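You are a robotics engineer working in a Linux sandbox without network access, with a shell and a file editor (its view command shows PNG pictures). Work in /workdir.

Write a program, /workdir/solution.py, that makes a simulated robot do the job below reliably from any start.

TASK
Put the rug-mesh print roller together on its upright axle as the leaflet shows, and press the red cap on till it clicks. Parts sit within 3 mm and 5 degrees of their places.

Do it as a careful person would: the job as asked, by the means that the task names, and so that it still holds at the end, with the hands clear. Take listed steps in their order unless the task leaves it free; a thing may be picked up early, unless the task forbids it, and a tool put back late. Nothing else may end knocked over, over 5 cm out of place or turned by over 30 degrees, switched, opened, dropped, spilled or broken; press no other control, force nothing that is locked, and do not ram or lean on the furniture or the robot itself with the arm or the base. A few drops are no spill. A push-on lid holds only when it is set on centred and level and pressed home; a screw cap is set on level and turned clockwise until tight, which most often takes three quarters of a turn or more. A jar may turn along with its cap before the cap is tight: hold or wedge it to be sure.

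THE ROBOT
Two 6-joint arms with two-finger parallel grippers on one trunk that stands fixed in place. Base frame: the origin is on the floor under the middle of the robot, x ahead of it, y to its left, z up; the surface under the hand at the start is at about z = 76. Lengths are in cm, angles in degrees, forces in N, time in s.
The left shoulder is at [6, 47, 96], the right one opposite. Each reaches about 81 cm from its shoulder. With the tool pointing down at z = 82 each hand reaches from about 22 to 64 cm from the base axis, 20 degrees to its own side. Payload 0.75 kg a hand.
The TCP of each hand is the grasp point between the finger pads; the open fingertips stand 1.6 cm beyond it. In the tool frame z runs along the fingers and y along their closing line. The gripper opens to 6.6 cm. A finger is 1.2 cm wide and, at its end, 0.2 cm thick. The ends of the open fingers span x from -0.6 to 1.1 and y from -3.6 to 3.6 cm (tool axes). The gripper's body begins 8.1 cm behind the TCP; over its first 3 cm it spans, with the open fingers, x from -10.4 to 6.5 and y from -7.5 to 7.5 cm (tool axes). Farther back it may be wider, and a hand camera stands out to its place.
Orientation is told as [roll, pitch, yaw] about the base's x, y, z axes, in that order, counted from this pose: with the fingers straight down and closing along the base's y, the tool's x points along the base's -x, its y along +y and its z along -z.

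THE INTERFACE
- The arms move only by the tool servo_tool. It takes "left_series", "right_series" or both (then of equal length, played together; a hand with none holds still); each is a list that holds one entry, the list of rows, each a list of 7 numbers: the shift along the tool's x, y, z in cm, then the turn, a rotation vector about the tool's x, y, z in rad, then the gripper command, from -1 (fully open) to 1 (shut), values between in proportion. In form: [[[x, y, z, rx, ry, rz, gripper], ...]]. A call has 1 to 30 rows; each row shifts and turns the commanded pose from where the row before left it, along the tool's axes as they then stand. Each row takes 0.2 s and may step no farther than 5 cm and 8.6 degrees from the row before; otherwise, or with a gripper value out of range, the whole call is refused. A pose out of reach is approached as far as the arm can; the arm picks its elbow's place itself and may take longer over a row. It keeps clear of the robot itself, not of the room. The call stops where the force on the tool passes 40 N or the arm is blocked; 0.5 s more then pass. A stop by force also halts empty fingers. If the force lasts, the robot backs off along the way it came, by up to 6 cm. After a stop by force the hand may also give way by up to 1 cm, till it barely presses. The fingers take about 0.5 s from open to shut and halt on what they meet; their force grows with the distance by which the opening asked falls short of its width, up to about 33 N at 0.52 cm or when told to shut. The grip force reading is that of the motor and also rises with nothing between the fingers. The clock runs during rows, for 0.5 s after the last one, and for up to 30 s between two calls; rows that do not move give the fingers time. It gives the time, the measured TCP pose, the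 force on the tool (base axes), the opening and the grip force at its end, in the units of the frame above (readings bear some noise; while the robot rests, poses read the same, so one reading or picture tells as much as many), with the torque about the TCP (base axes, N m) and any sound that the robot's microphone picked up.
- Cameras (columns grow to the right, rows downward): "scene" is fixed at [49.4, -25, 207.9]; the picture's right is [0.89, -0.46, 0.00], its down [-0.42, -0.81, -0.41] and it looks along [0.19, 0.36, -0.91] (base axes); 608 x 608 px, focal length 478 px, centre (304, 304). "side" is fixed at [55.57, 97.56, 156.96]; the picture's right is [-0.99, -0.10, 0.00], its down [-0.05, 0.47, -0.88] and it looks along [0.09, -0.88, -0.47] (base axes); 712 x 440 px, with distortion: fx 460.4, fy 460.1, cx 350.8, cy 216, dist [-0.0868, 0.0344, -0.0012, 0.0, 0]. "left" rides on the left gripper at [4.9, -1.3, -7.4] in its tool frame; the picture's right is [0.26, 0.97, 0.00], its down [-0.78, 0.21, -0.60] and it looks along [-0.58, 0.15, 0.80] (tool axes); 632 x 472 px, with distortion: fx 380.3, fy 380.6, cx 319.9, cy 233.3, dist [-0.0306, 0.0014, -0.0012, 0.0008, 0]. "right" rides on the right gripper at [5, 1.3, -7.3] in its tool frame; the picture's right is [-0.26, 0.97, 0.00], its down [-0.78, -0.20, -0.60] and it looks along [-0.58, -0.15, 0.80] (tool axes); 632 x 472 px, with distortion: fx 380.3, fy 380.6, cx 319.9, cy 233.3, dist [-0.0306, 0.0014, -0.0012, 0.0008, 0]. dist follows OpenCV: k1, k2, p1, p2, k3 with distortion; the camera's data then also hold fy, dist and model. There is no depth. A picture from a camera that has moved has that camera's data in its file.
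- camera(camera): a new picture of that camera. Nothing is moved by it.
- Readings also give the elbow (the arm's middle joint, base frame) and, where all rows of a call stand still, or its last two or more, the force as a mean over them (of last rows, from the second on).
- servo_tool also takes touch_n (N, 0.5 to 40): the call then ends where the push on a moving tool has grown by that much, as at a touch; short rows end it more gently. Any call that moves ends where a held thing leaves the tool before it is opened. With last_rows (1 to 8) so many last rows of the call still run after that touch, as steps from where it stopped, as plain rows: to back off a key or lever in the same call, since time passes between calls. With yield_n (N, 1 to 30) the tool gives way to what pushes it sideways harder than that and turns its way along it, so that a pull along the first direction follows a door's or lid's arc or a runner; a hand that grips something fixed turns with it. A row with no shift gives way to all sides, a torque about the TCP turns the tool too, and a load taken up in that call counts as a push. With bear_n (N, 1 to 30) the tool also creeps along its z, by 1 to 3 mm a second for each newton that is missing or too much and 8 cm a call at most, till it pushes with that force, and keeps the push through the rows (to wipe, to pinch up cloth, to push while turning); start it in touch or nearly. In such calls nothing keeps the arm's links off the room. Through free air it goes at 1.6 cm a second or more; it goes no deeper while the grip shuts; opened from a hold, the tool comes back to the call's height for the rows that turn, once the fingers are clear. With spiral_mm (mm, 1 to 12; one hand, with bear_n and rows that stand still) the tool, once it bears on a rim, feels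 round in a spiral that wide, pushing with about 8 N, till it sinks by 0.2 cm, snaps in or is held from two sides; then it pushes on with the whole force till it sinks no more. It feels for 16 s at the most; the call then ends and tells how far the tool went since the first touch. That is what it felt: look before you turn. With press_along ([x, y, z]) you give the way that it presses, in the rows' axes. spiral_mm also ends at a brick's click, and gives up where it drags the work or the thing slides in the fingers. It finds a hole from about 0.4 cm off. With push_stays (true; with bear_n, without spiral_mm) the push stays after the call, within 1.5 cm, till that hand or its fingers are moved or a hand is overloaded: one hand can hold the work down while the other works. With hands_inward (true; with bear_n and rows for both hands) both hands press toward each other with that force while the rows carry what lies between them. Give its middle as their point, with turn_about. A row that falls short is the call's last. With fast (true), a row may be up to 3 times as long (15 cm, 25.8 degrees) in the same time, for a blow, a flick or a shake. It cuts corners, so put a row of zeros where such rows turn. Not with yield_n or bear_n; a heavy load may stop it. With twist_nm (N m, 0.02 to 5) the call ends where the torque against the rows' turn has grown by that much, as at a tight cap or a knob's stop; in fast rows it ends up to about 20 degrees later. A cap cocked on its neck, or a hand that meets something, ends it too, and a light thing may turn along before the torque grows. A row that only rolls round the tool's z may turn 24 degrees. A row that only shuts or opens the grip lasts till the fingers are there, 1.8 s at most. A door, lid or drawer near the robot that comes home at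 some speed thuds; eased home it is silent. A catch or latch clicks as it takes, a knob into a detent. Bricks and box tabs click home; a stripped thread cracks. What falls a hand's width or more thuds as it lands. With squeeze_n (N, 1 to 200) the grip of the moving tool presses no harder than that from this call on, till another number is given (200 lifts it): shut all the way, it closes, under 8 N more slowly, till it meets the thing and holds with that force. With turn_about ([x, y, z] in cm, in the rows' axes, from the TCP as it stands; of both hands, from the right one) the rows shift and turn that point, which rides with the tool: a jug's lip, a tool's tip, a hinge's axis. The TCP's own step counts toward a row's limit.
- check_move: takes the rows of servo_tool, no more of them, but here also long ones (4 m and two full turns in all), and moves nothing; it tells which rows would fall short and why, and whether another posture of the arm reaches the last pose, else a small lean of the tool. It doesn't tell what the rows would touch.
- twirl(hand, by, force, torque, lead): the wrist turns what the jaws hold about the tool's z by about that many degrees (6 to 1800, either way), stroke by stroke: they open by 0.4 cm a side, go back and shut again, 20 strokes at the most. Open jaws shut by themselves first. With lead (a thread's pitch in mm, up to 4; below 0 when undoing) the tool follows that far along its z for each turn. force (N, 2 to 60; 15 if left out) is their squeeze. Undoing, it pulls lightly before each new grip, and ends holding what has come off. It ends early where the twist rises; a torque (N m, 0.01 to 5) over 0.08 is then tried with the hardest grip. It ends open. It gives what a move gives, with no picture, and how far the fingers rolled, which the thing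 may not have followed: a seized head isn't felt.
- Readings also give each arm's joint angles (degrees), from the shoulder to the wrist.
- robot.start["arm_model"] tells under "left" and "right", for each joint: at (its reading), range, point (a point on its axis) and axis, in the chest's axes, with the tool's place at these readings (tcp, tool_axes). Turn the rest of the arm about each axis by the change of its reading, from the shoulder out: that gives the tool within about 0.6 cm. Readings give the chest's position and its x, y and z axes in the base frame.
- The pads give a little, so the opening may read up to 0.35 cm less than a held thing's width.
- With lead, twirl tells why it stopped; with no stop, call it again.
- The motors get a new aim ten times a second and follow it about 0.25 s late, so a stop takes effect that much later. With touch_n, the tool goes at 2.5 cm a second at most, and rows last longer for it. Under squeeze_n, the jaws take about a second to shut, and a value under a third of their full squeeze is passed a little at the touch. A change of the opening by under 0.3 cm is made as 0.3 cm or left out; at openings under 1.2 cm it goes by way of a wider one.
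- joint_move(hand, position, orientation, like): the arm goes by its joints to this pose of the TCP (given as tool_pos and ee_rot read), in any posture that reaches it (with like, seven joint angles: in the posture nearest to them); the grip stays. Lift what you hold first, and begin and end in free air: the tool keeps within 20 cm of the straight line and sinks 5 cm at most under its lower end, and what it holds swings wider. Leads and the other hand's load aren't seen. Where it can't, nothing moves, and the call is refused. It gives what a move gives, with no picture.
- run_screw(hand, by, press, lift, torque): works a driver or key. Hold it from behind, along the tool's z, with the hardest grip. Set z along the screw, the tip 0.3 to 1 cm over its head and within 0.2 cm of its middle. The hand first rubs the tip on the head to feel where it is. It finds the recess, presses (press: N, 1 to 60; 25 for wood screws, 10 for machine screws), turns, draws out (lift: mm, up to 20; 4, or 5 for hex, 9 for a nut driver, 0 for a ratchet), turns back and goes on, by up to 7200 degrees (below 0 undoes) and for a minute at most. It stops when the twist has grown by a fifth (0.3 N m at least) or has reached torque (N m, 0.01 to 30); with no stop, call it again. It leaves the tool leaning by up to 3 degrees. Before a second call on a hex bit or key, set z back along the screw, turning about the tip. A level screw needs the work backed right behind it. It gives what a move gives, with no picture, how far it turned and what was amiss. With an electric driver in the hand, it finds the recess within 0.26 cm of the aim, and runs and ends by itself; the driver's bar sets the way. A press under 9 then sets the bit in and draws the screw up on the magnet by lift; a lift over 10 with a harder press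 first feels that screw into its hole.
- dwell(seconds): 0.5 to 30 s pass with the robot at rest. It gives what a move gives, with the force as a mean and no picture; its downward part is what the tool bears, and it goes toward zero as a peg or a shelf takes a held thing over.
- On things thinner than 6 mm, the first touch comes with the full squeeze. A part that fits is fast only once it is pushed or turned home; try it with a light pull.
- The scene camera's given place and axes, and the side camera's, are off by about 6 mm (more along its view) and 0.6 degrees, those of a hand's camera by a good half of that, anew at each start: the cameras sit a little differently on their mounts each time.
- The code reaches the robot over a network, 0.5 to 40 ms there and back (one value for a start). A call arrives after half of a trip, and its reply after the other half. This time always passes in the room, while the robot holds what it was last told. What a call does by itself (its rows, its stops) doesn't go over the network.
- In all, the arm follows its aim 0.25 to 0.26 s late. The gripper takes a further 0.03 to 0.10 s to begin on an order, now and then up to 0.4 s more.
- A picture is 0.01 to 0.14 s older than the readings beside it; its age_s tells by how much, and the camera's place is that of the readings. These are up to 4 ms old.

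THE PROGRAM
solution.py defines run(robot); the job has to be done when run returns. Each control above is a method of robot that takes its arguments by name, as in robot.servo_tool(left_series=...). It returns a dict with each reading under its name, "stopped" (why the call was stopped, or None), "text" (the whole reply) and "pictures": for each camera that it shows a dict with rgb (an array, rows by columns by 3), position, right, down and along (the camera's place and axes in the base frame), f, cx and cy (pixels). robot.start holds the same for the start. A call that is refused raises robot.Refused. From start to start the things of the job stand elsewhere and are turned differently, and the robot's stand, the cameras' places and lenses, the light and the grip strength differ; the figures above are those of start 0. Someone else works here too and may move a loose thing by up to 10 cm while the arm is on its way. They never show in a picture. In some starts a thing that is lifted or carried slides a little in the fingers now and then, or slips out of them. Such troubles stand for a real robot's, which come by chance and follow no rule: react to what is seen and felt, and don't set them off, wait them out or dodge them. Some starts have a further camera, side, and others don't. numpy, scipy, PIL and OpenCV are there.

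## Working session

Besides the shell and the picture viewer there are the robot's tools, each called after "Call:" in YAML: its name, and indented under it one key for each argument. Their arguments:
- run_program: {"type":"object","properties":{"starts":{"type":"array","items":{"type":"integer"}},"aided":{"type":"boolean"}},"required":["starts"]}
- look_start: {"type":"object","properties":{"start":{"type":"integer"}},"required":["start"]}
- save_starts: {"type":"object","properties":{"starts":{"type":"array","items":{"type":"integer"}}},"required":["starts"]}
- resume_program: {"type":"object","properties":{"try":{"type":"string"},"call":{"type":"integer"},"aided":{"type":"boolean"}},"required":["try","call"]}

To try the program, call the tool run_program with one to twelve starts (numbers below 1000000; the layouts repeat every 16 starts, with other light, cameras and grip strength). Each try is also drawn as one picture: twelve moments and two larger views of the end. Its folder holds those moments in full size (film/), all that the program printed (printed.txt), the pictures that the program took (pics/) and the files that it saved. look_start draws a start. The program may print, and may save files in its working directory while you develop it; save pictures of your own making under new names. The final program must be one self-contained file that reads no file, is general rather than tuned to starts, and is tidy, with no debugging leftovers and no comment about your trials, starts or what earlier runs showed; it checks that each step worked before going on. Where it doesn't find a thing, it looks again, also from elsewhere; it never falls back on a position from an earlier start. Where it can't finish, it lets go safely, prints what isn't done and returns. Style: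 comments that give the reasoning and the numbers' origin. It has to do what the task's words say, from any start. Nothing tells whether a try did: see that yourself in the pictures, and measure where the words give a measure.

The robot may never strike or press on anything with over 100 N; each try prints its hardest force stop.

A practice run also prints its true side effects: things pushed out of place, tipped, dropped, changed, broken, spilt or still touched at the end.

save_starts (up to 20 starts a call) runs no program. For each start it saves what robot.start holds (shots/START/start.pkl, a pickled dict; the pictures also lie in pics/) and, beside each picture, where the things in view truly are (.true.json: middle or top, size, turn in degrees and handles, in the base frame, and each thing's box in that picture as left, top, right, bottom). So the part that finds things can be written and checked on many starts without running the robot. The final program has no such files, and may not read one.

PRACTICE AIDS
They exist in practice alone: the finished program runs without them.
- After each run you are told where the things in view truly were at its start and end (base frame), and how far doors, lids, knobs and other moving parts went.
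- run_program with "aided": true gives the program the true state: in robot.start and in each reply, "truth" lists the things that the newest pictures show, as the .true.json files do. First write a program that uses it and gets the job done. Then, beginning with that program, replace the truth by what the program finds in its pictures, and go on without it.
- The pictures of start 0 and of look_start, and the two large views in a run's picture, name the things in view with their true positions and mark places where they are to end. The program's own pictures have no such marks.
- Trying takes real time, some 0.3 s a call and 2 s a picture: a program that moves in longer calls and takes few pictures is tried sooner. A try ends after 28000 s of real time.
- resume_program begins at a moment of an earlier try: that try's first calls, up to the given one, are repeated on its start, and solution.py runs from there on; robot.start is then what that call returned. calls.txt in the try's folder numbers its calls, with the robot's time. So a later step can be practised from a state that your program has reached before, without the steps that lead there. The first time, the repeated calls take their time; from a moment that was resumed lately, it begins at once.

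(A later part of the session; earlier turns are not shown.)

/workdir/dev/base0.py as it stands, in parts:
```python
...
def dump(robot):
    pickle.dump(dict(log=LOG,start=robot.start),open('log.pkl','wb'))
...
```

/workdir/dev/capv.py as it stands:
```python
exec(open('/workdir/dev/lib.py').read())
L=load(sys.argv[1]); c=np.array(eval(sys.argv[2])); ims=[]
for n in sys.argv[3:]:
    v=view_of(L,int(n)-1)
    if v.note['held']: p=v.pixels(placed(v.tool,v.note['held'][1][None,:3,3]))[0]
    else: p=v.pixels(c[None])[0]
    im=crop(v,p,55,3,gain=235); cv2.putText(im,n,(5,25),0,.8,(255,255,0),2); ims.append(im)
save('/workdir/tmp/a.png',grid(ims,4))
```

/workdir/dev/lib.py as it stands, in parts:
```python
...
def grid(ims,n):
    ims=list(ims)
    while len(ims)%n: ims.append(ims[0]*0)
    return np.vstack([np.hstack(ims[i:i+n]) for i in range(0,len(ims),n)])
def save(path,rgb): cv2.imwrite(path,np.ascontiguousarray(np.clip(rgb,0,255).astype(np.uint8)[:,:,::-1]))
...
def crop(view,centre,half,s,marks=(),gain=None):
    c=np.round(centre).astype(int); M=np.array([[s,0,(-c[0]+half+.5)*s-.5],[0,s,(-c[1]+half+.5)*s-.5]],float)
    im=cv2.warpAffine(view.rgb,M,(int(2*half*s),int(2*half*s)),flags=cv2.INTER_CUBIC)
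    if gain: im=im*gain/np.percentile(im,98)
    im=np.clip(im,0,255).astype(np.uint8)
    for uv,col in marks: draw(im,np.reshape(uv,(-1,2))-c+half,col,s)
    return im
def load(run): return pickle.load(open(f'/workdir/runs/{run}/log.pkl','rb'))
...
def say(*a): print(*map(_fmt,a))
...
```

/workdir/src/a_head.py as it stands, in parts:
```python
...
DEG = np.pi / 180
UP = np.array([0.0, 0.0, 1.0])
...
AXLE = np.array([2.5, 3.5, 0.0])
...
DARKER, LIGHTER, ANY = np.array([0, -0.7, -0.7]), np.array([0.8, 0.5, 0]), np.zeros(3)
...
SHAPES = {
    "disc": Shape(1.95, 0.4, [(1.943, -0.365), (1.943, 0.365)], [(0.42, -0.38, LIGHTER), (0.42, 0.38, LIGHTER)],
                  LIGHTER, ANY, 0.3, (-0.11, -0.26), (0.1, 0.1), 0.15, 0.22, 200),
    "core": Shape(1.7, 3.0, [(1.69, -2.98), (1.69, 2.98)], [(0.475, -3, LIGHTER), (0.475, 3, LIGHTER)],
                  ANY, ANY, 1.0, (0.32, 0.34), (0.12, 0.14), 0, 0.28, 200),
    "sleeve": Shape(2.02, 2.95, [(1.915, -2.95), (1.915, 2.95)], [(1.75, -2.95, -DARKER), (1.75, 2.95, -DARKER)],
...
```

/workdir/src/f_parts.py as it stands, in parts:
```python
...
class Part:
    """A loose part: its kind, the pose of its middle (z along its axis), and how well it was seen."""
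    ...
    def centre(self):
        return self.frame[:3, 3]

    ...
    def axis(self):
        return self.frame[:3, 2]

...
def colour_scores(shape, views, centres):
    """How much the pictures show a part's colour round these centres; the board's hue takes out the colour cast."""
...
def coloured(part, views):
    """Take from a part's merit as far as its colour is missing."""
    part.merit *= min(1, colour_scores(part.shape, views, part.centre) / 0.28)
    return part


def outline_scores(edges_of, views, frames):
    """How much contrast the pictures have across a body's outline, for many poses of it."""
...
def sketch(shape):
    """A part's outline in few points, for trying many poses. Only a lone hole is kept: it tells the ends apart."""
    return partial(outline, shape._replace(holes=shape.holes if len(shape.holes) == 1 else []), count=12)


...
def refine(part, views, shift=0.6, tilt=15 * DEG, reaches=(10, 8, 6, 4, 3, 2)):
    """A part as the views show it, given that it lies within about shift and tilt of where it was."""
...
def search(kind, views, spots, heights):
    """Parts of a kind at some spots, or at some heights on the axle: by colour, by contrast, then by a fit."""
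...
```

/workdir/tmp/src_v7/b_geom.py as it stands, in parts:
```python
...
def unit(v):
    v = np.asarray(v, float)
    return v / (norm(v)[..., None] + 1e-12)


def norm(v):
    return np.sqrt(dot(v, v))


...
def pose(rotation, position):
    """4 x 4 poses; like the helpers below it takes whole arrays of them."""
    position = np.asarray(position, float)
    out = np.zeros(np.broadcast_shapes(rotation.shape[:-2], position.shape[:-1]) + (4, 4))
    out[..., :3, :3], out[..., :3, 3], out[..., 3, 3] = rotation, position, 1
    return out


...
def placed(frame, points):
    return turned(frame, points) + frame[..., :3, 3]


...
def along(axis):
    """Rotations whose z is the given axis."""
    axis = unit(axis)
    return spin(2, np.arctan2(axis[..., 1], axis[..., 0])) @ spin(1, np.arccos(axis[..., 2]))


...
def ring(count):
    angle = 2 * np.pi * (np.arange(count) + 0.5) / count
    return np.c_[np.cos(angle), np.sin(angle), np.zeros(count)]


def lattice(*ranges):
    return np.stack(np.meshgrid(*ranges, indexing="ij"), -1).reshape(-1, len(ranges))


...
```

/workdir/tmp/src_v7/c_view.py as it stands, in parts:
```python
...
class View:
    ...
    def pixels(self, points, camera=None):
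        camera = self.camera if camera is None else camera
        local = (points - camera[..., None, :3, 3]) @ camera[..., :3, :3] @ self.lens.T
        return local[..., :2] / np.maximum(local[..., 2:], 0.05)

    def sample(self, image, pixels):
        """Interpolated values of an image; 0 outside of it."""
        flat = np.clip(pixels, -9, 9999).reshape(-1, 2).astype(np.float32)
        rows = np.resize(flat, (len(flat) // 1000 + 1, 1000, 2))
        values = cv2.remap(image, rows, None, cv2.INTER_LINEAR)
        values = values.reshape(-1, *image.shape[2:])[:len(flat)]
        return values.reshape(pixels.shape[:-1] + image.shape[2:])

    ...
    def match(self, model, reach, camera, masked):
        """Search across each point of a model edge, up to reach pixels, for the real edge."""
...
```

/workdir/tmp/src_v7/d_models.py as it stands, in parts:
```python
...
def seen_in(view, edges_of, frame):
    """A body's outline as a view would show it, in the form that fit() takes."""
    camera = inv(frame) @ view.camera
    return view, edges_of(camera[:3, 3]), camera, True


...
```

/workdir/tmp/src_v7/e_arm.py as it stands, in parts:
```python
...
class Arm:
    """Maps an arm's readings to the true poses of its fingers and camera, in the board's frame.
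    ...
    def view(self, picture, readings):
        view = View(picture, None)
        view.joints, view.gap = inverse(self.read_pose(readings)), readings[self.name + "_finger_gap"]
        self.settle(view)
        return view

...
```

View /workdir/tmp/a.png

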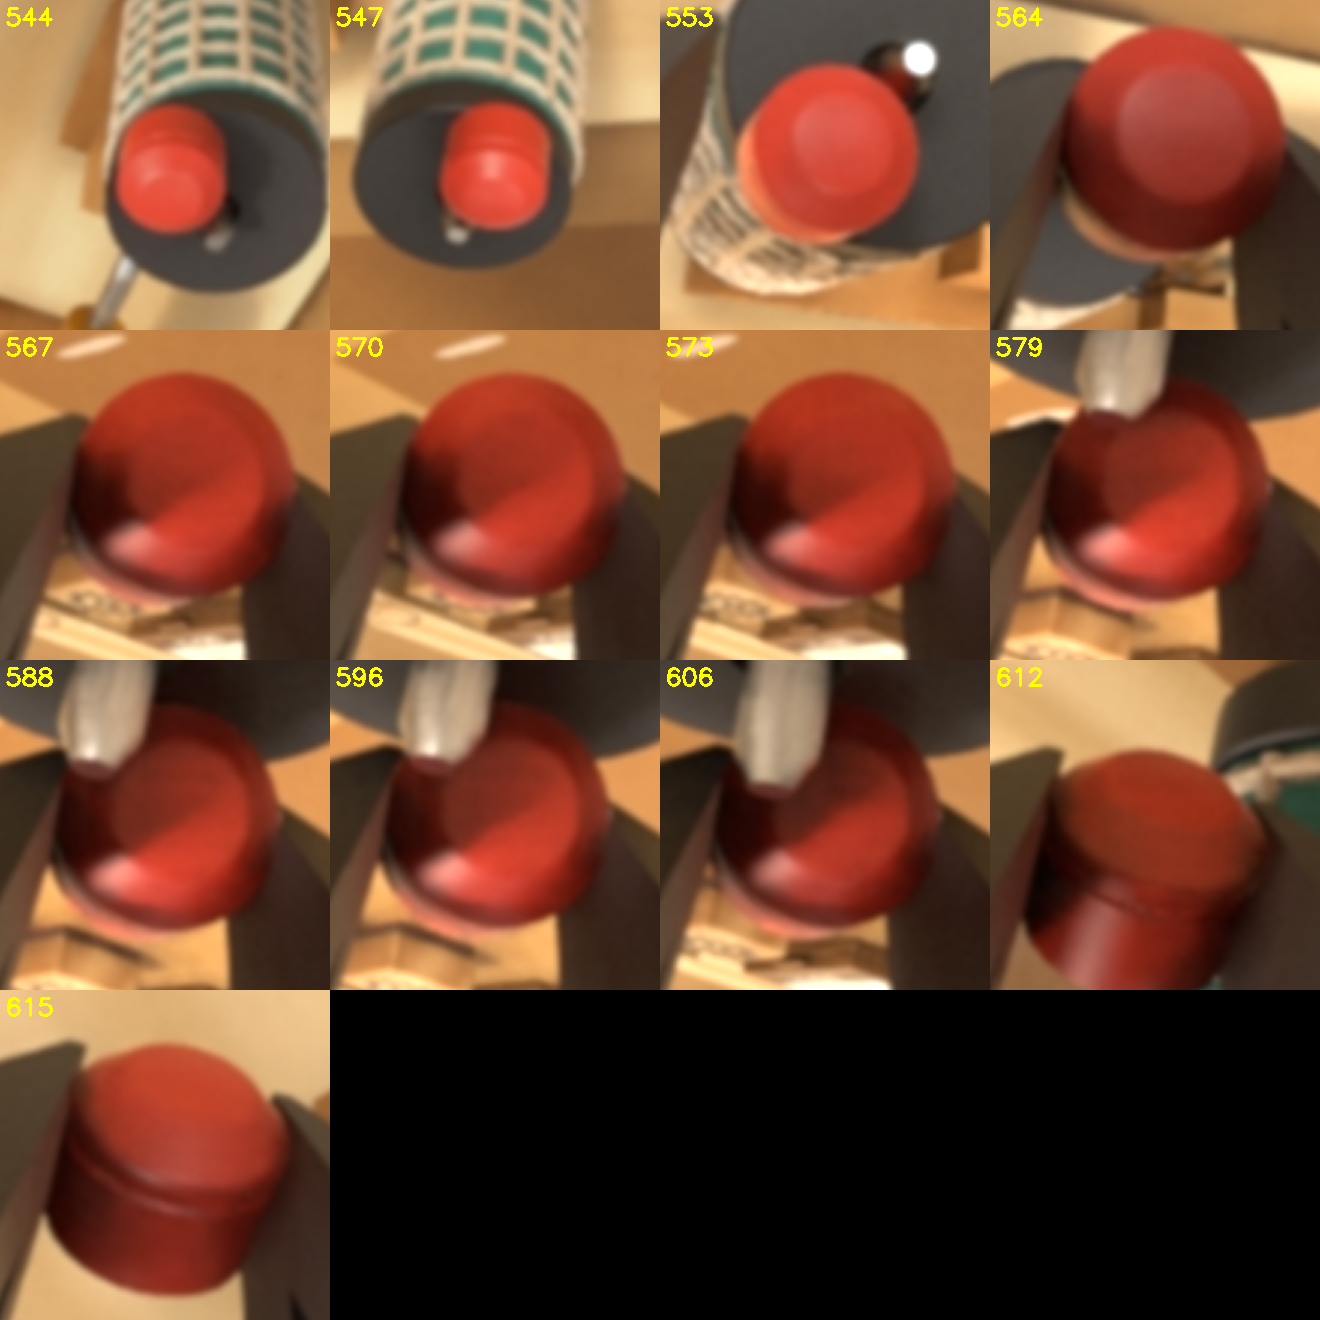

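```bash
cd /workdir && python dev/capv.py 018_start419 "[-0.11,5.93,1.9]" $(grep camera runs/018_start419/calls.txt | awk '$1>550 && $1<632 {printf "%s ", $1}'); cp tmp/a.png tmp/b.png;  awk '/DROP cap/{f=1} f' runs/018_start419/notes.txt | grep -v "sight\|hold\|poised\|cal " | cut -c1-150 | awk '/sunk/{printf "%s | ", $3 $4 $5; next} /mouth|hover/{next} {print}' | head -60
```

```text
494 TROUBLE test drop
499 board [40.40 -5.11 76.00] 0.99
549 stock (cap [-0.14 5.94 1.95] [0.01 -0.01 1.00] 0.93)
556 inspect left cap [-0.11 5.93 1.90] [0.02 -0.01 1.00] (0.85 0.85 0.85 0.82 0.64 0.54 0.53 0.53)
556 grasp cap left 0.54 3.10 [0.00 0.00 1.00] True
561 pregrasp [0.01 0.04 0.09] 0.80
567 at grip [0.03 -0.06 0.18] [0.02 0.48 -0.49]
568 gap 1.57 27.90
[-0.340.31-0.22] | [-0.330.25-0.20] | [-0.280.38-0.15] | [-0.240.15-0.16] | [-0.190.33-0.11] | [-0.210.32-0.10] | [-0.400.15-0.08] | [-0.260.28-0.10] | [-0.100.21-0.08] | [-0.100.19-0.04] | [-0.140.19-0.06] | [-0.240.31-0.04] | [-0.440.04-0.07] | 954 TROUBLE the cap did not go on the axle
956 set down [-4.50 -1.50 1.60] [-0.00 0.00 1.00] 0.64
973 board [40.41 -5.12 76.00] 0.99
1023 stock (cap [-4.72 -1.49 1.98] [0.03 0.00 1.00] 0.93)
1030 inspect left cap [-4.73 -1.46 1.90] [0.02 -0.01 1.00] (0.86 0.86 0.86 0.83 0.67 0.63 0.57 0.55)
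1030 grasp cap left 0.29 3.10 [0.00 0.00 1.00] True
1035 pregrasp [-0.02 0.00 0.06] 0.80
1040 at grip [-0.02 0.03 0.09] [-0.07 0.62 0.07]
1041 gap 1.54 27.60
[-0.240.24-0.25] | [-0.110.25-0.17] | [-0.380.06-0.18] | [-0.370.22-0.17] | [-0.290.32-0.16] | [-0.310.20-0.18] | [-0.140.26-0.16] | [-0.420.23-0.14] | [-0.460.10-0.13] | [-0.190.37-0.14] | [-0.300.36-0.17] | [-0.200.25-0.13] | [-0.420.17-0.12] | 1435 TROUBLE the cap did not go on the axle
1437 set down [-4.50 -1.50 1.60] [-0.00 0.00 1.00] 0.66
1454 board [40.42 -5.13 76.00] 0.99
1504 stock (cap [-4.51 -1.71 1.98] [0.01 0.02 1.00] 0.93)
1511 inspect left cap [-4.49 -1.72 1.95] [0.01 -0.00 1.00] (0.87 0.88 0.87 0.87 0.83 0.66 0.66 0.54)
1511 grasp cap left 0.31 3.10 [0.00 0.00 1.00] True
1516 pregrasp [-0.00 -0.01 0.03] 0.81
1521 at grip [-0.08 0.03 -0.11] [0.12 -0.13 -0.00]
1522 gap 1.50 27.70
[-0.260.24-0.25] | [-0.080.14-0.28] | [-0.360.28-0.18] | [-0.310.48-0.14] | [-0.330.20-0.12] | [-0.180.35-0.10] | [-0.330.16-0.12] | [-0.370.12-0.12] | [-0.220.25-0.06] | [-0.170.22-0.03] | [-0.150.08-0.08] | [-0.230.21-0.18] | [-0.220.29-0.11] | 1936 TROUBLE the cap did not go on the axle
1938 set down [-4.50 -1.50 1.60] [-0.00 0.00 1.00] 1.05
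1955 board [40.43 -5.15 76.00] 0.99
2005 stock (cap [-4.59 -1.66 1.99] [0.03 0.00 1.00] 0.92)
2012 inspect left cap [-4.57 -1.67 1.97] [0.01 -0.00 1.00] (0.88 0.88 0.88 0.87 0.85 0.64 0.63 0.50)
2012 grasp cap left 0.30 3.10 [0.00 0.00 1.00] True
2017 pregrasp [0.00 0.02 0.01] 0.81
2022 at grip [-0.02 -0.03 0.11] [-0.08 0.52 0.19]
2023 gap 1.50 27.90
2028 set down [-6.00 -1.50 1.60] [0.00 -0.00 -1.00] 0.65
2047 inspect right cap [-5.98 -1.70 1.99] [0.04 0.01 1.00] (0.83 0.83 0.86 0.83 0.78 0.67 0.65 0.51)
2047 grasp cap right 0.42 3.10 [0.00 0.00 1.00] True
2054 pregrasp [-0.04 -0.01 0.03] 0.79
2059 at grip [-0.02 -0.00 -0.10] [-0.05 0.29 0.03]
2060 gap 1.57 27.80
[-0.33-0.35-0.27] | [-0.23-0.36-0.28] | [-0.26-0.35-0.26] | [-0.39-0.47-0.23] | [-0.20-0.07-0.30] | [-0.21-0.33-0.26] | [-0.31-0.36-0.25] | [-0.39-0.27-0.19] | [-0.12-0.17-0.24] | [-0.17-0.21-0.25] | [-0.11-0.42-0.15] | [-0.35-0.03-0.20] | [-0.300.020.27] | 2470 press 5 [0.03 -0.04 -0.02] (4.70 4.60 3.60) None
2471 press 10 [0.04 -0.03 -0.04] (8.00 8.60 9.70) None
2472 press 15 [0.03 -0.04 -0.05] (6.80 8.50 14.40) None
2473 press 20 [-0.00 -0.04 -0.07] (3.90 4.20 17.70) None
2474 press 24 [-0.01 -0.04 -0.07] (2.10 2.00 20.50) None
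2475 press 28 [-0.03 -0.06 -0.10] (4.60 6.80 25.10) None
2476 press 31 [-0.04 -0.06 -0.10] (1.00 -0.20 25.30) None
2477 press 34 [-0.05 -0.06 -0.11] (3.30 6.00 31.20) None
2491 inspect right cap [3.27 2.59 10.94] [0.50 -0.83 0.25] (0.53 0.45 0.58 0.53 0.53 0.53)
2497 inspect right cap [3.29 2.62 11.24] [0.32 0.05 -0.95] (0.48 0.51 0.74 0.72 0.63 0.63)
2497 grasp cap right 21.98 3.10 [0.00 0.00 1.00] False
2502 pregrasp [-0.03 0.02 -0.11] 0.59
2508 at grip [-0.06 -0.06 -0.12] [-0.29 -0.23 0.43]
2509 gap 1.60 28.00
2514 set down [-1.50 -21.00 2.15] [0.71 -0.71 0.00] 4.06
2533 inspect right cap [-1.64 -20.96 1.82] [0.72 -0.70 0.05] (0.82 0.84 0.84 0.70 0.63 0.60 0.55)
2533 grasp cap right 10.44 3.10 [0.00 0.00 1.00] False
2538 pregrasp [0.04 0.00 -0.01] 0.77
2544 at grip [-0.05 -0.05 -0.06] [-0.02 0.27 -0.10]
```

View /workdir/tmp/b.png

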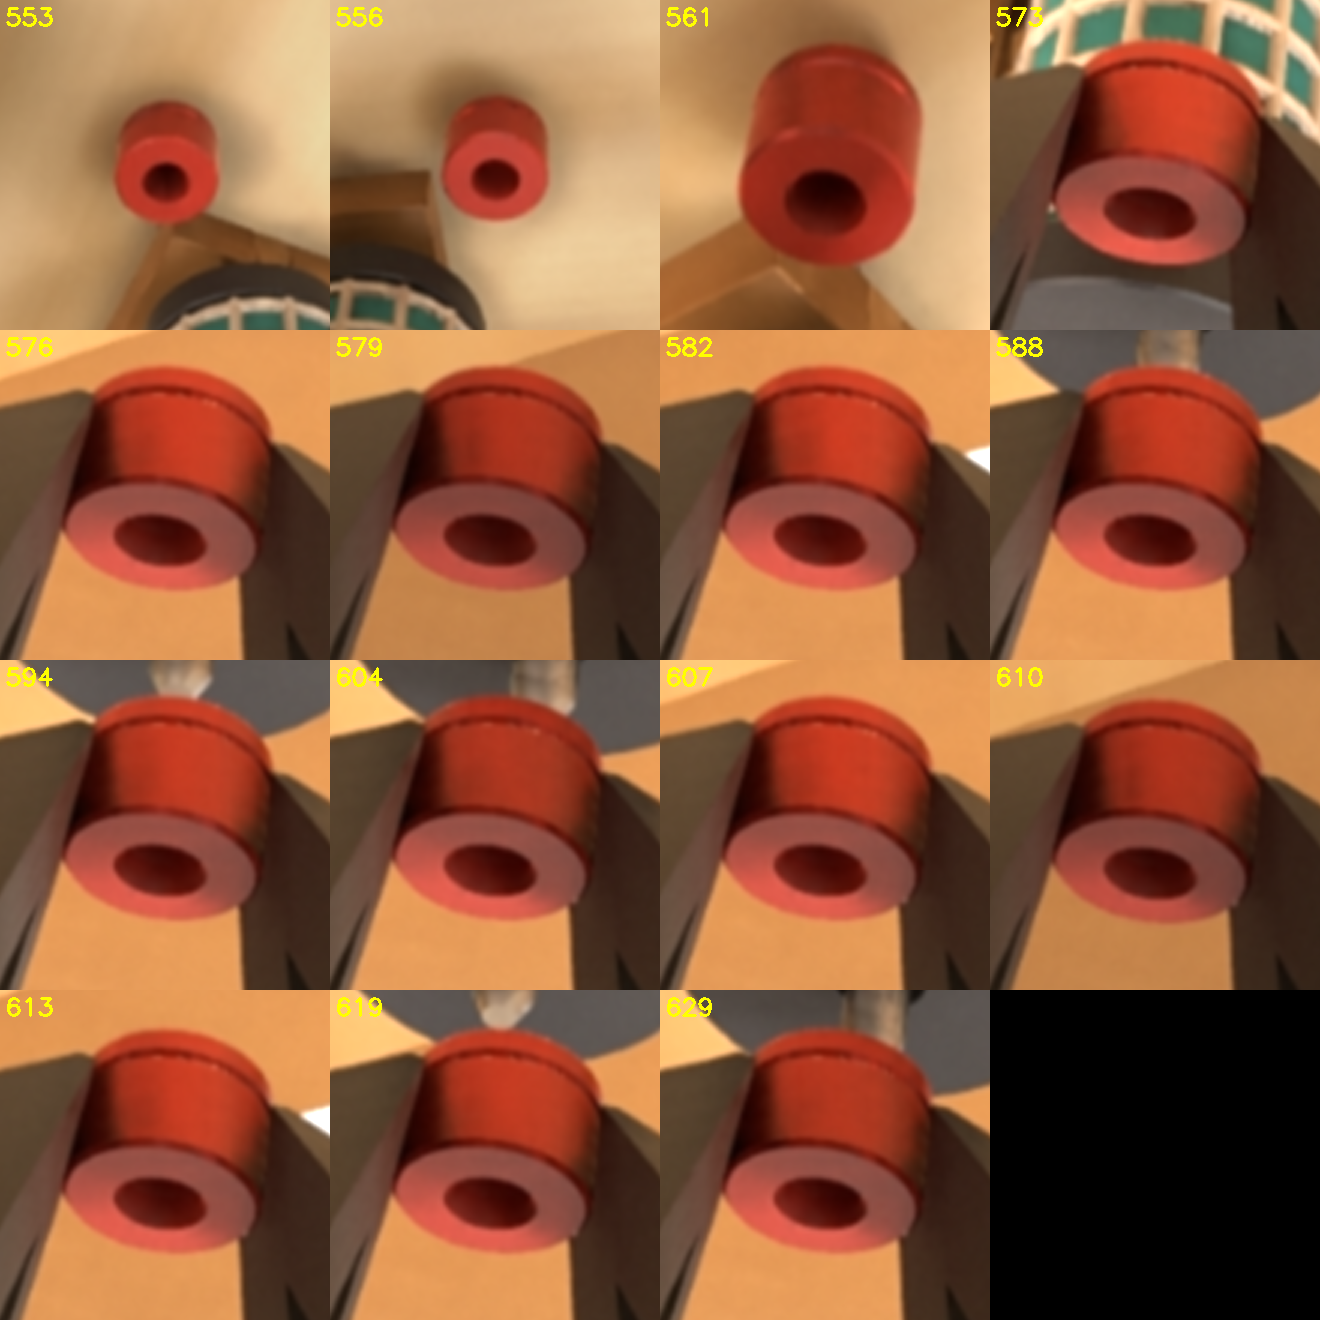

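```bash
cd /workdir && cat > dev/capset.py <<'E'
exec(open('/workdir/dev/lib.py').read())
import re,gc
os.makedirs('tmp/caps',exist_ok=True)
for d in sorted(glob.glob('runs/01[2-9]_*')+glob.glob('runs/02*')):
    run=os.path.basename(d)
    if not os.path.exists(d+'/log.pkl') or os.path.exists(f'tmp/caps/{run}.pkl'): continue
    lines=open(d+'/notes.txt').read().split('\n')
    ev=[l for l in lines if re.search(r'inspect \w+ cap',l)]
    L=load(run); out=[]
    notes={n-1:q for n,t,q in L['notes'] if t=='view'}
    for l in ev[:8]:
        n=int(l.split()[0]); c,a=[np.array(x.split(),float) for x in re.findall(r'\[(.*?)\]',l)[:2]]
        idx=[i for i in sorted(notes) if n-8<=i<n][-2:]
        if len(idx)<2 or any('pictures' not in L['calls'][i][2] for i in idx): continue
        out.append(dict(run=run,n=n,c=c,a=a,start={k:v for k,v in L['start'].items() if k!='pictures'},views=[(notes[i],L['calls'][i][2]['pictures'][notes[i]['hand']]) for i in idx]))
    pickle.dump(out,open(f'tmp/caps/{run}.pkl','wb')); print(run,len(out),end='; ',flush=True); del L; gc.collect()
E
time python dev/capset.py; du -sh tmp/caps
```

```text
012_start12 2; 012_start13 2; 012_start14 3; 012_start2 2; 012_start3 2; 012_start7 2; 013_start100 2; 013_start101 2; 013_start102 2; 013_start104 2; 013_start105 2; 013_start106 2; 013_start107 2; 013_start111 2; 013_start96 0; 013_start97 2; 014_start208 2; 014_start209 2; 014_start210 2; 014_start212 2; 014_start213 2; 014_start215 2; 014_start217 2; 014_start220 2; 014_start221 2; 014_start222 0; 014_start223 2; 014_start224 2; 015_start222 4; 015_start223 2; 015_start305 2; 015_start306 2; 015_start307 2; 015_start308 2; 015_start310 2; 015_start312 2; 015_start313 2; 015_start314 2; 015_start315 3; 015_start319 2; 016_start401 6; 016_start402 3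; 016_start403 3; 016_start404 0; 016_start406 3; 016_start408 3; 016_start410 3; 016_start411 5; 017_start417 5; 017_start427 8; 017_start430 8; 018_start419 2; 018_start420 5; 018_start422 3; 018_start427 5; 018_start428 5; 018_start430 4; 259M	tmp/caps
real	0m9.579s
user	0m5.587s
sys	0m3.826s
```

```bash
cd /workdir && cat >> dev/lib.py <<'E'
def cap_events(pattern='*'):
    for f in sorted(glob.glob(f'/workdir/tmp/caps/{pattern}.pkl')):
        for e in pickle.load(open(f,'rb')):
            V=[]
            for k,pic in e['views']:
                a=Arm(k['hand'],e['start']); a.board,a.errors,a.board_hue=k['board'],k['errors'],k['hue']; V.append(a.view(pic,k['readings']))
            e['V']=V; yield e
E
cat > dev/capgrid.py <<'E'
exec(open('/workdir/dev/lib.py').read())
ims=[]; n=0
for e in cap_events():
    if norm((e['c']-AXLE)[:2])<0.5 and e['a'][2]>0.95 and abs(e['c'][2]-11.05)<0.2: continue
    pair=np.hstack([crop(v,v.pixels(e['c'][None])[0],30,1.3,gain=235) for v in e['V']])
    lab=np.zeros((24,pair.shape[1],3),np.uint8)
    cv2.putText(lab,'%d %s %d'%(n,e['run'].replace('_start','/'),e['n']),(1,10),0,.36,(255,255,0),1)
    cv2.putText(lab,'z%.2f az%.2f'%(e['c'][2],e['a'][2]),(1,21),0,.36,(255,255,255),1)
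    ims.append(np.vstack([lab,pair])); n+=1
save('tmp/a.png',grid(ims,9)); print(n)
E
python dev/capgrid.py
```

```text
102
```

View /workdir/tmp/a.png

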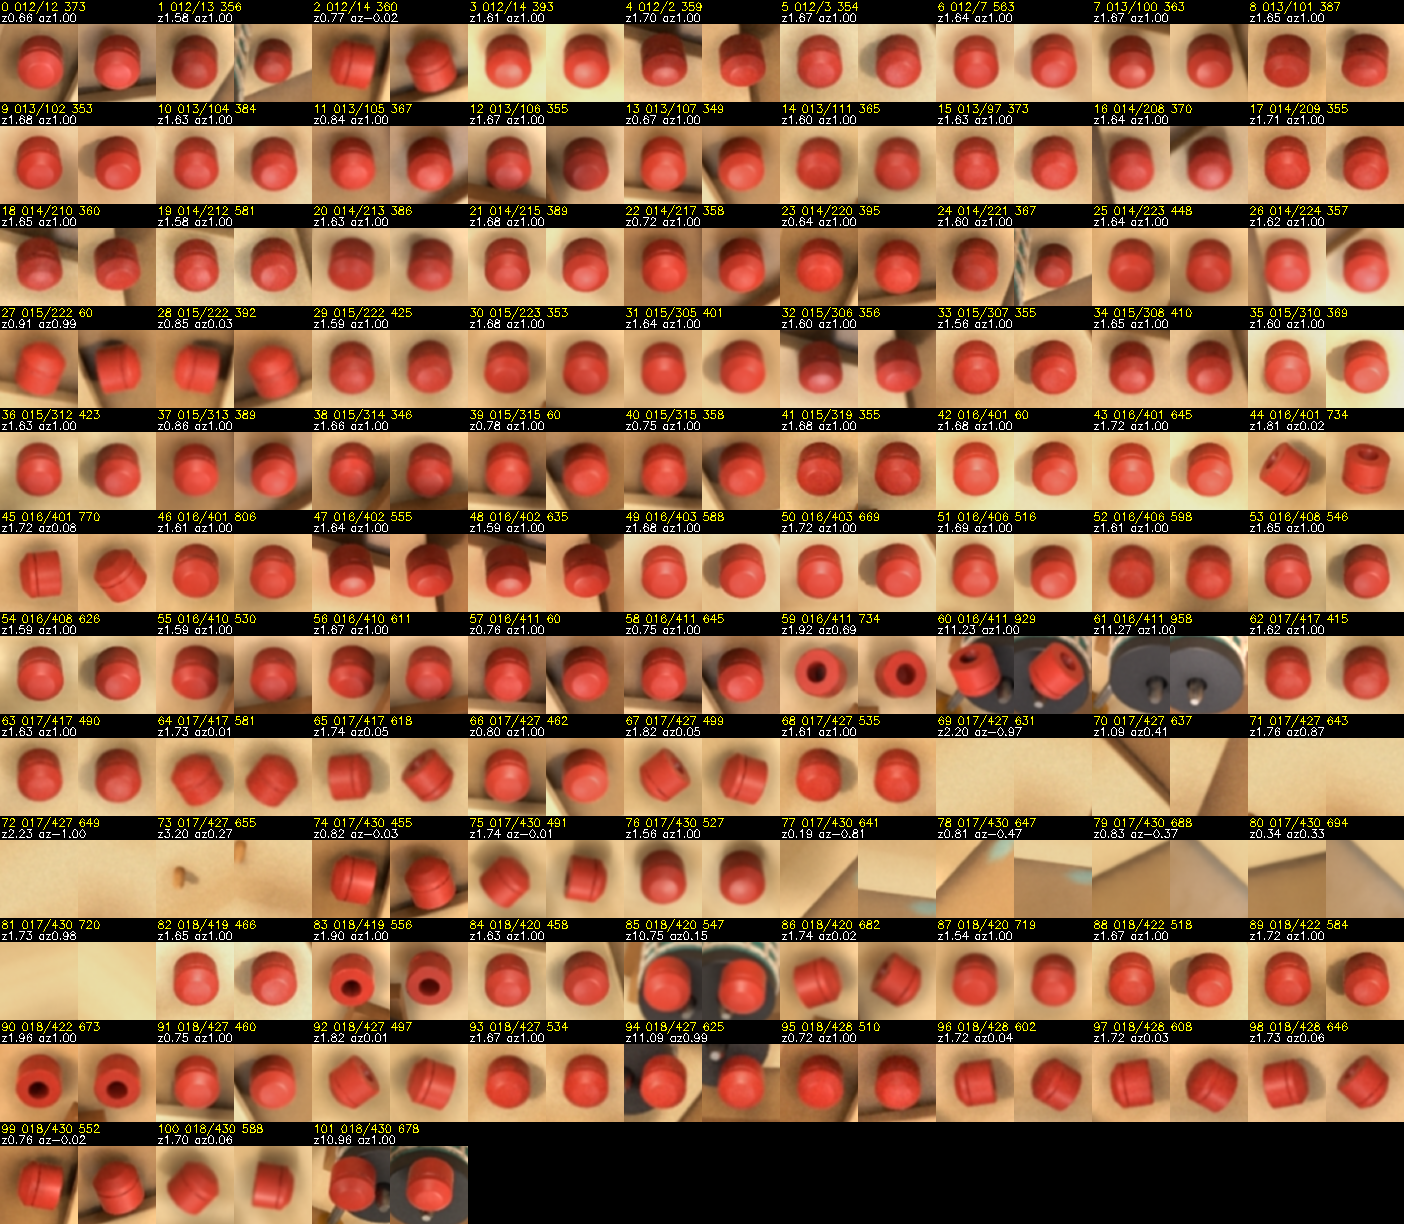

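```bash
cd /workdir && cat > dev/capr.py <<'E'
exec(open('/workdir/dev/lib.py').read())
SHAPES['cap']=SHAPES['cap']._replace(holes=[(0.38,-0.7,LIGHTER)])
def rivals(part, views):
    axes = np.vstack([ring(int(24 * np.sin(tilt)) + 1) * np.sin(tilt) + np.cos(tilt) * UP
                      for tilt in np.arange(0, 181, 15) * DEG])
    frames = pose(along(axes), part.centre + lattice(*[np.arange(-3, 4) * 0.13] * 3)[:, None])
    scores = outline_scores(sketch(part.shape), views, frames.reshape(-1, 4, 4)).reshape(-1, len(axes))
    frames, scores, found = frames[scores.argmax(0), np.arange(len(axes))], scores.max(0), [coloured(refine(part,views,0.3),views)]
    for _ in range(10):
        frame = frames[scores.argmax()]
        scores[axes @ frame[:3, 2] > np.cos(25 * DEG)] = -1
        found.append(coloured(refine(Part(part.kind, frame), views, 0.3, reaches=(4, 3, 3, 2, 2)), views))
    return found
def hole(p,views):
    out=[]
    for v in views:
        facing=unit(v.camera[:3,3]-p.foot)@-p.axis
        a,b=[v.sample(v.rgb,v.pixels(placed(p.frame,r*ring(8)-0.7*UP)))[:,0].mean() for r in (0.15,0.6)]
        out.append((facing,1-a/b))
    return np.array(out)
def gap(p):
    low=p.centre[2]-p.shape.half*abs(p.axis[2])-p.shape.radius*norm(p.axis[:2])
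    L=np.array([0,.9,2,10.25]); return (low-L)[abs(low-L).argmin()]
R=[];n=-1
for e in cap_events():
    if norm((e['c']-AXLE)[:2])<0.5 and e['a'][2]>0.95 and abs(e['c'][2]-11.05)<0.2: continue
    n+=1
    if n in (61,69,70,71,72,73,77,78,79,80,81): continue
    F=rivals(Part('cap',pose(along(e['a']),e['c'])),e['V'])
    R.append((n,[(p.merit,p.frame,hole(p,e['V']),gap(p)) for p in F]))
pickle.dump(R,open('tmp/rivals.pkl','wb'))
E
time python dev/capr.py; cat > tmp/r.py <<'E'
exec(open('/workdir/dev/lib.py').read())
for n,F in pickle.load(open('tmp/rivals.pkl','rb')):
    F=sorted(F,key=lambda f:-f[0]); keep=[]
    for f in F:
        if all(f[1][:3,2]@k[1][:3,2]<0.9 for k in keep): keep.append(f)
    if keep[0][0]-keep[1][0]<0.12 or n in (59,83,90,85,94,101):
        print(n,' | '.join('%.2f az%.2f g%.2f h%s'%(m,fr[2,2],g,','.join('%.1f:%.2f'%tuple(x) for x in h if x[0]>0.15)) for m,fr,h,g in keep[:4]))
E
python tmp/r.py
```

```text
0 0.81 az1.00 g-0.08 h | 0.69 az0.16 g-0.49 h | 0.68 az0.16 g-0.47 h | 0.65 az0.06 g-0.57 h
2 0.65 az-0.01 g-0.08 h | 0.56 az-0.40 g-0.35 h0.2:-0.04 | 0.52 az0.69 g-0.00 h | 0.52 az0.34 g-0.24 h
28 0.69 az0.03 g-0.03 h | 0.60 az0.83 g-0.02 h | 0.58 az-0.08 g-0.35 h | 0.57 az0.87 g-0.21 h
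39 0.78 az1.00 g0.05 h | 0.67 az0.90 g-0.28 h | 0.66 az0.18 g-0.42 h | 0.65 az0.09 g-0.43 h
58 0.80 az1.00 g-0.02 h | 0.69 az0.15 g-0.42 h | 0.68 az0.11 g-0.53 h | 0.62 az0.02 g-0.38 h
59 0.88 az-0.73 g-0.19 h0.9:0.69,0.9:0.57 | 0.71 az0.66 g-0.08 h | 0.67 az0.81 g-0.17 h | 0.66 az0.70 g-0.13 h
60 0.59 az0.23 g-0.01 h | 0.58 az0.20 g-0.03 h0.5:0.50,0.3:0.27 | 0.58 az0.90 g-0.02 h | 0.55 az0.72 g-0.25 h
65 0.80 az0.06 g-0.05 h0.3:0.02 | 0.72 az0.55 g-0.14 h | 0.66 az0.24 g-0.36 h | 0.66 az-0.28 g-0.23 h
66 0.81 az1.00 g0.03 h | 0.70 az0.92 g-0.23 h | 0.69 az0.13 g-0.38 h | 0.66 az0.09 g-0.36 h
67 0.81 az0.06 g0.03 h0.3:0.15 | 0.73 az0.48 g-0.05 h | 0.68 az-0.27 g-0.02 h | 0.67 az0.66 g-0.14 h
74 0.72 az-0.02 g-0.02 h | 0.62 az-0.09 g-0.25 h | 0.61 az0.93 g0.18 h | 0.59 az0.67 g-0.10 h
83 0.86 az-1.00 g0.02 h0.8:0.67,0.8:0.61 | 0.85 az1.00 g0.28 h | 0.64 az0.13 g-0.11 h | 0.63 az0.12 g-0.18 h
85 0.65 az0.15 g-0.44 h | 0.65 az0.86 g-0.37 h | 0.63 az-0.06 g-0.37 h | 0.60 az0.10 g-0.20 h0.3:-0.01
86 0.81 az0.02 g-0.04 h0.2:0.09 | 0.73 az0.43 g-0.14 h | 0.69 az0.66 g-0.18 h | 0.68 az-0.30 g-0.14 h
90 0.88 az-1.00 g0.08 h0.8:0.68,0.8:0.59 | 0.86 az1.00 g0.36 h | 0.67 az0.13 g-0.09 h | 0.64 az0.28 g-0.17 h
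91 0.82 az1.00 g0.02 h | 0.71 az0.13 g-0.46 h | 0.69 az0.90 g-0.26 h | 0.67 az0.07 g-0.34 h
92 0.81 az0.02 g0.05 h0.3:0.12 | 0.72 az0.49 g-0.07 h | 0.67 az0.65 g-0.12 h | 0.67 az-0.29 g-0.10 h
94 0.76 az0.98 g0.03 h | 0.73 az0.14 g-0.16 h | 0.72 az0.90 g-0.09 h | 0.68 az0.19 g-0.38 h
98 0.82 az0.06 g-0.08 h0.3:0.01 | 0.73 az0.50 g-0.18 h | 0.68 az0.69 g-0.26 h | 0.67 az0.33 g-0.41 h
99 0.72 az-0.01 g-0.08 h | 0.62 az-0.41 g-0.30 h | 0.59 az0.35 g-0.25 h | 0.58 az0.93 g0.13 h
101 0.75 az0.99 g-0.11 h | 0.70 az0.90 g-0.24 h | 0.68 az-0.13 g-0.30 h | 0.66 az0.54 g-0.37 h
real	5m50.328s
user	5m5.326s
sys	0m55.086s
```

```bash
cd /workdir && cat > tmp/r2.py <<'E'
exec(open('/workdir/dev/lib.py').read())
ims=[]
for e in cap_events('018_start420'):
    if e['n']!=547: continue
    for start in ([1.36,4.39,10.98],):
      for tilt in (0.5,15):
        p=refine(Part('cap',pose(np.eye(3),start)),e['V'],0.3,tilt*DEG,reaches=(4,3,3,2,2)); say(p.centre,p.axis,p.merit,colour_scores(p.shape,e['V'],p.centre))
        for v in e['V']:
            _,m,cam,_=seen_in(v,partial(outline,p.shape),p.frame); uv=v.pixels(m.points,cam); M=v.match(m,3,cam,True)
            ims.append(crop(v,v.pixels(p.centre[None])[0],28,6,[(uv[m.weight>0]+d,(0,255,255)) for d in (0,[.17,0],[0,.17])]+[(M.pixels[M.weight>.3]+d,(255,255,0)) for d in (0,[.17,0],[0,.17])],gain=235))
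            say(M.weight.sum(),M.visible.sum())
save('tmp/a.png',grid(ims,4))
E
python tmp/r2.py
```

```text
[1.34 4.37 10.96] [-0.00 0.00 1.00] 0.56 0.76
36.89 40.00
38.00 40.00
[1.32 4.39 10.97] [-0.05 0.04 1.00] 0.57 0.76
36.60 40.00
38.00 40.00
```

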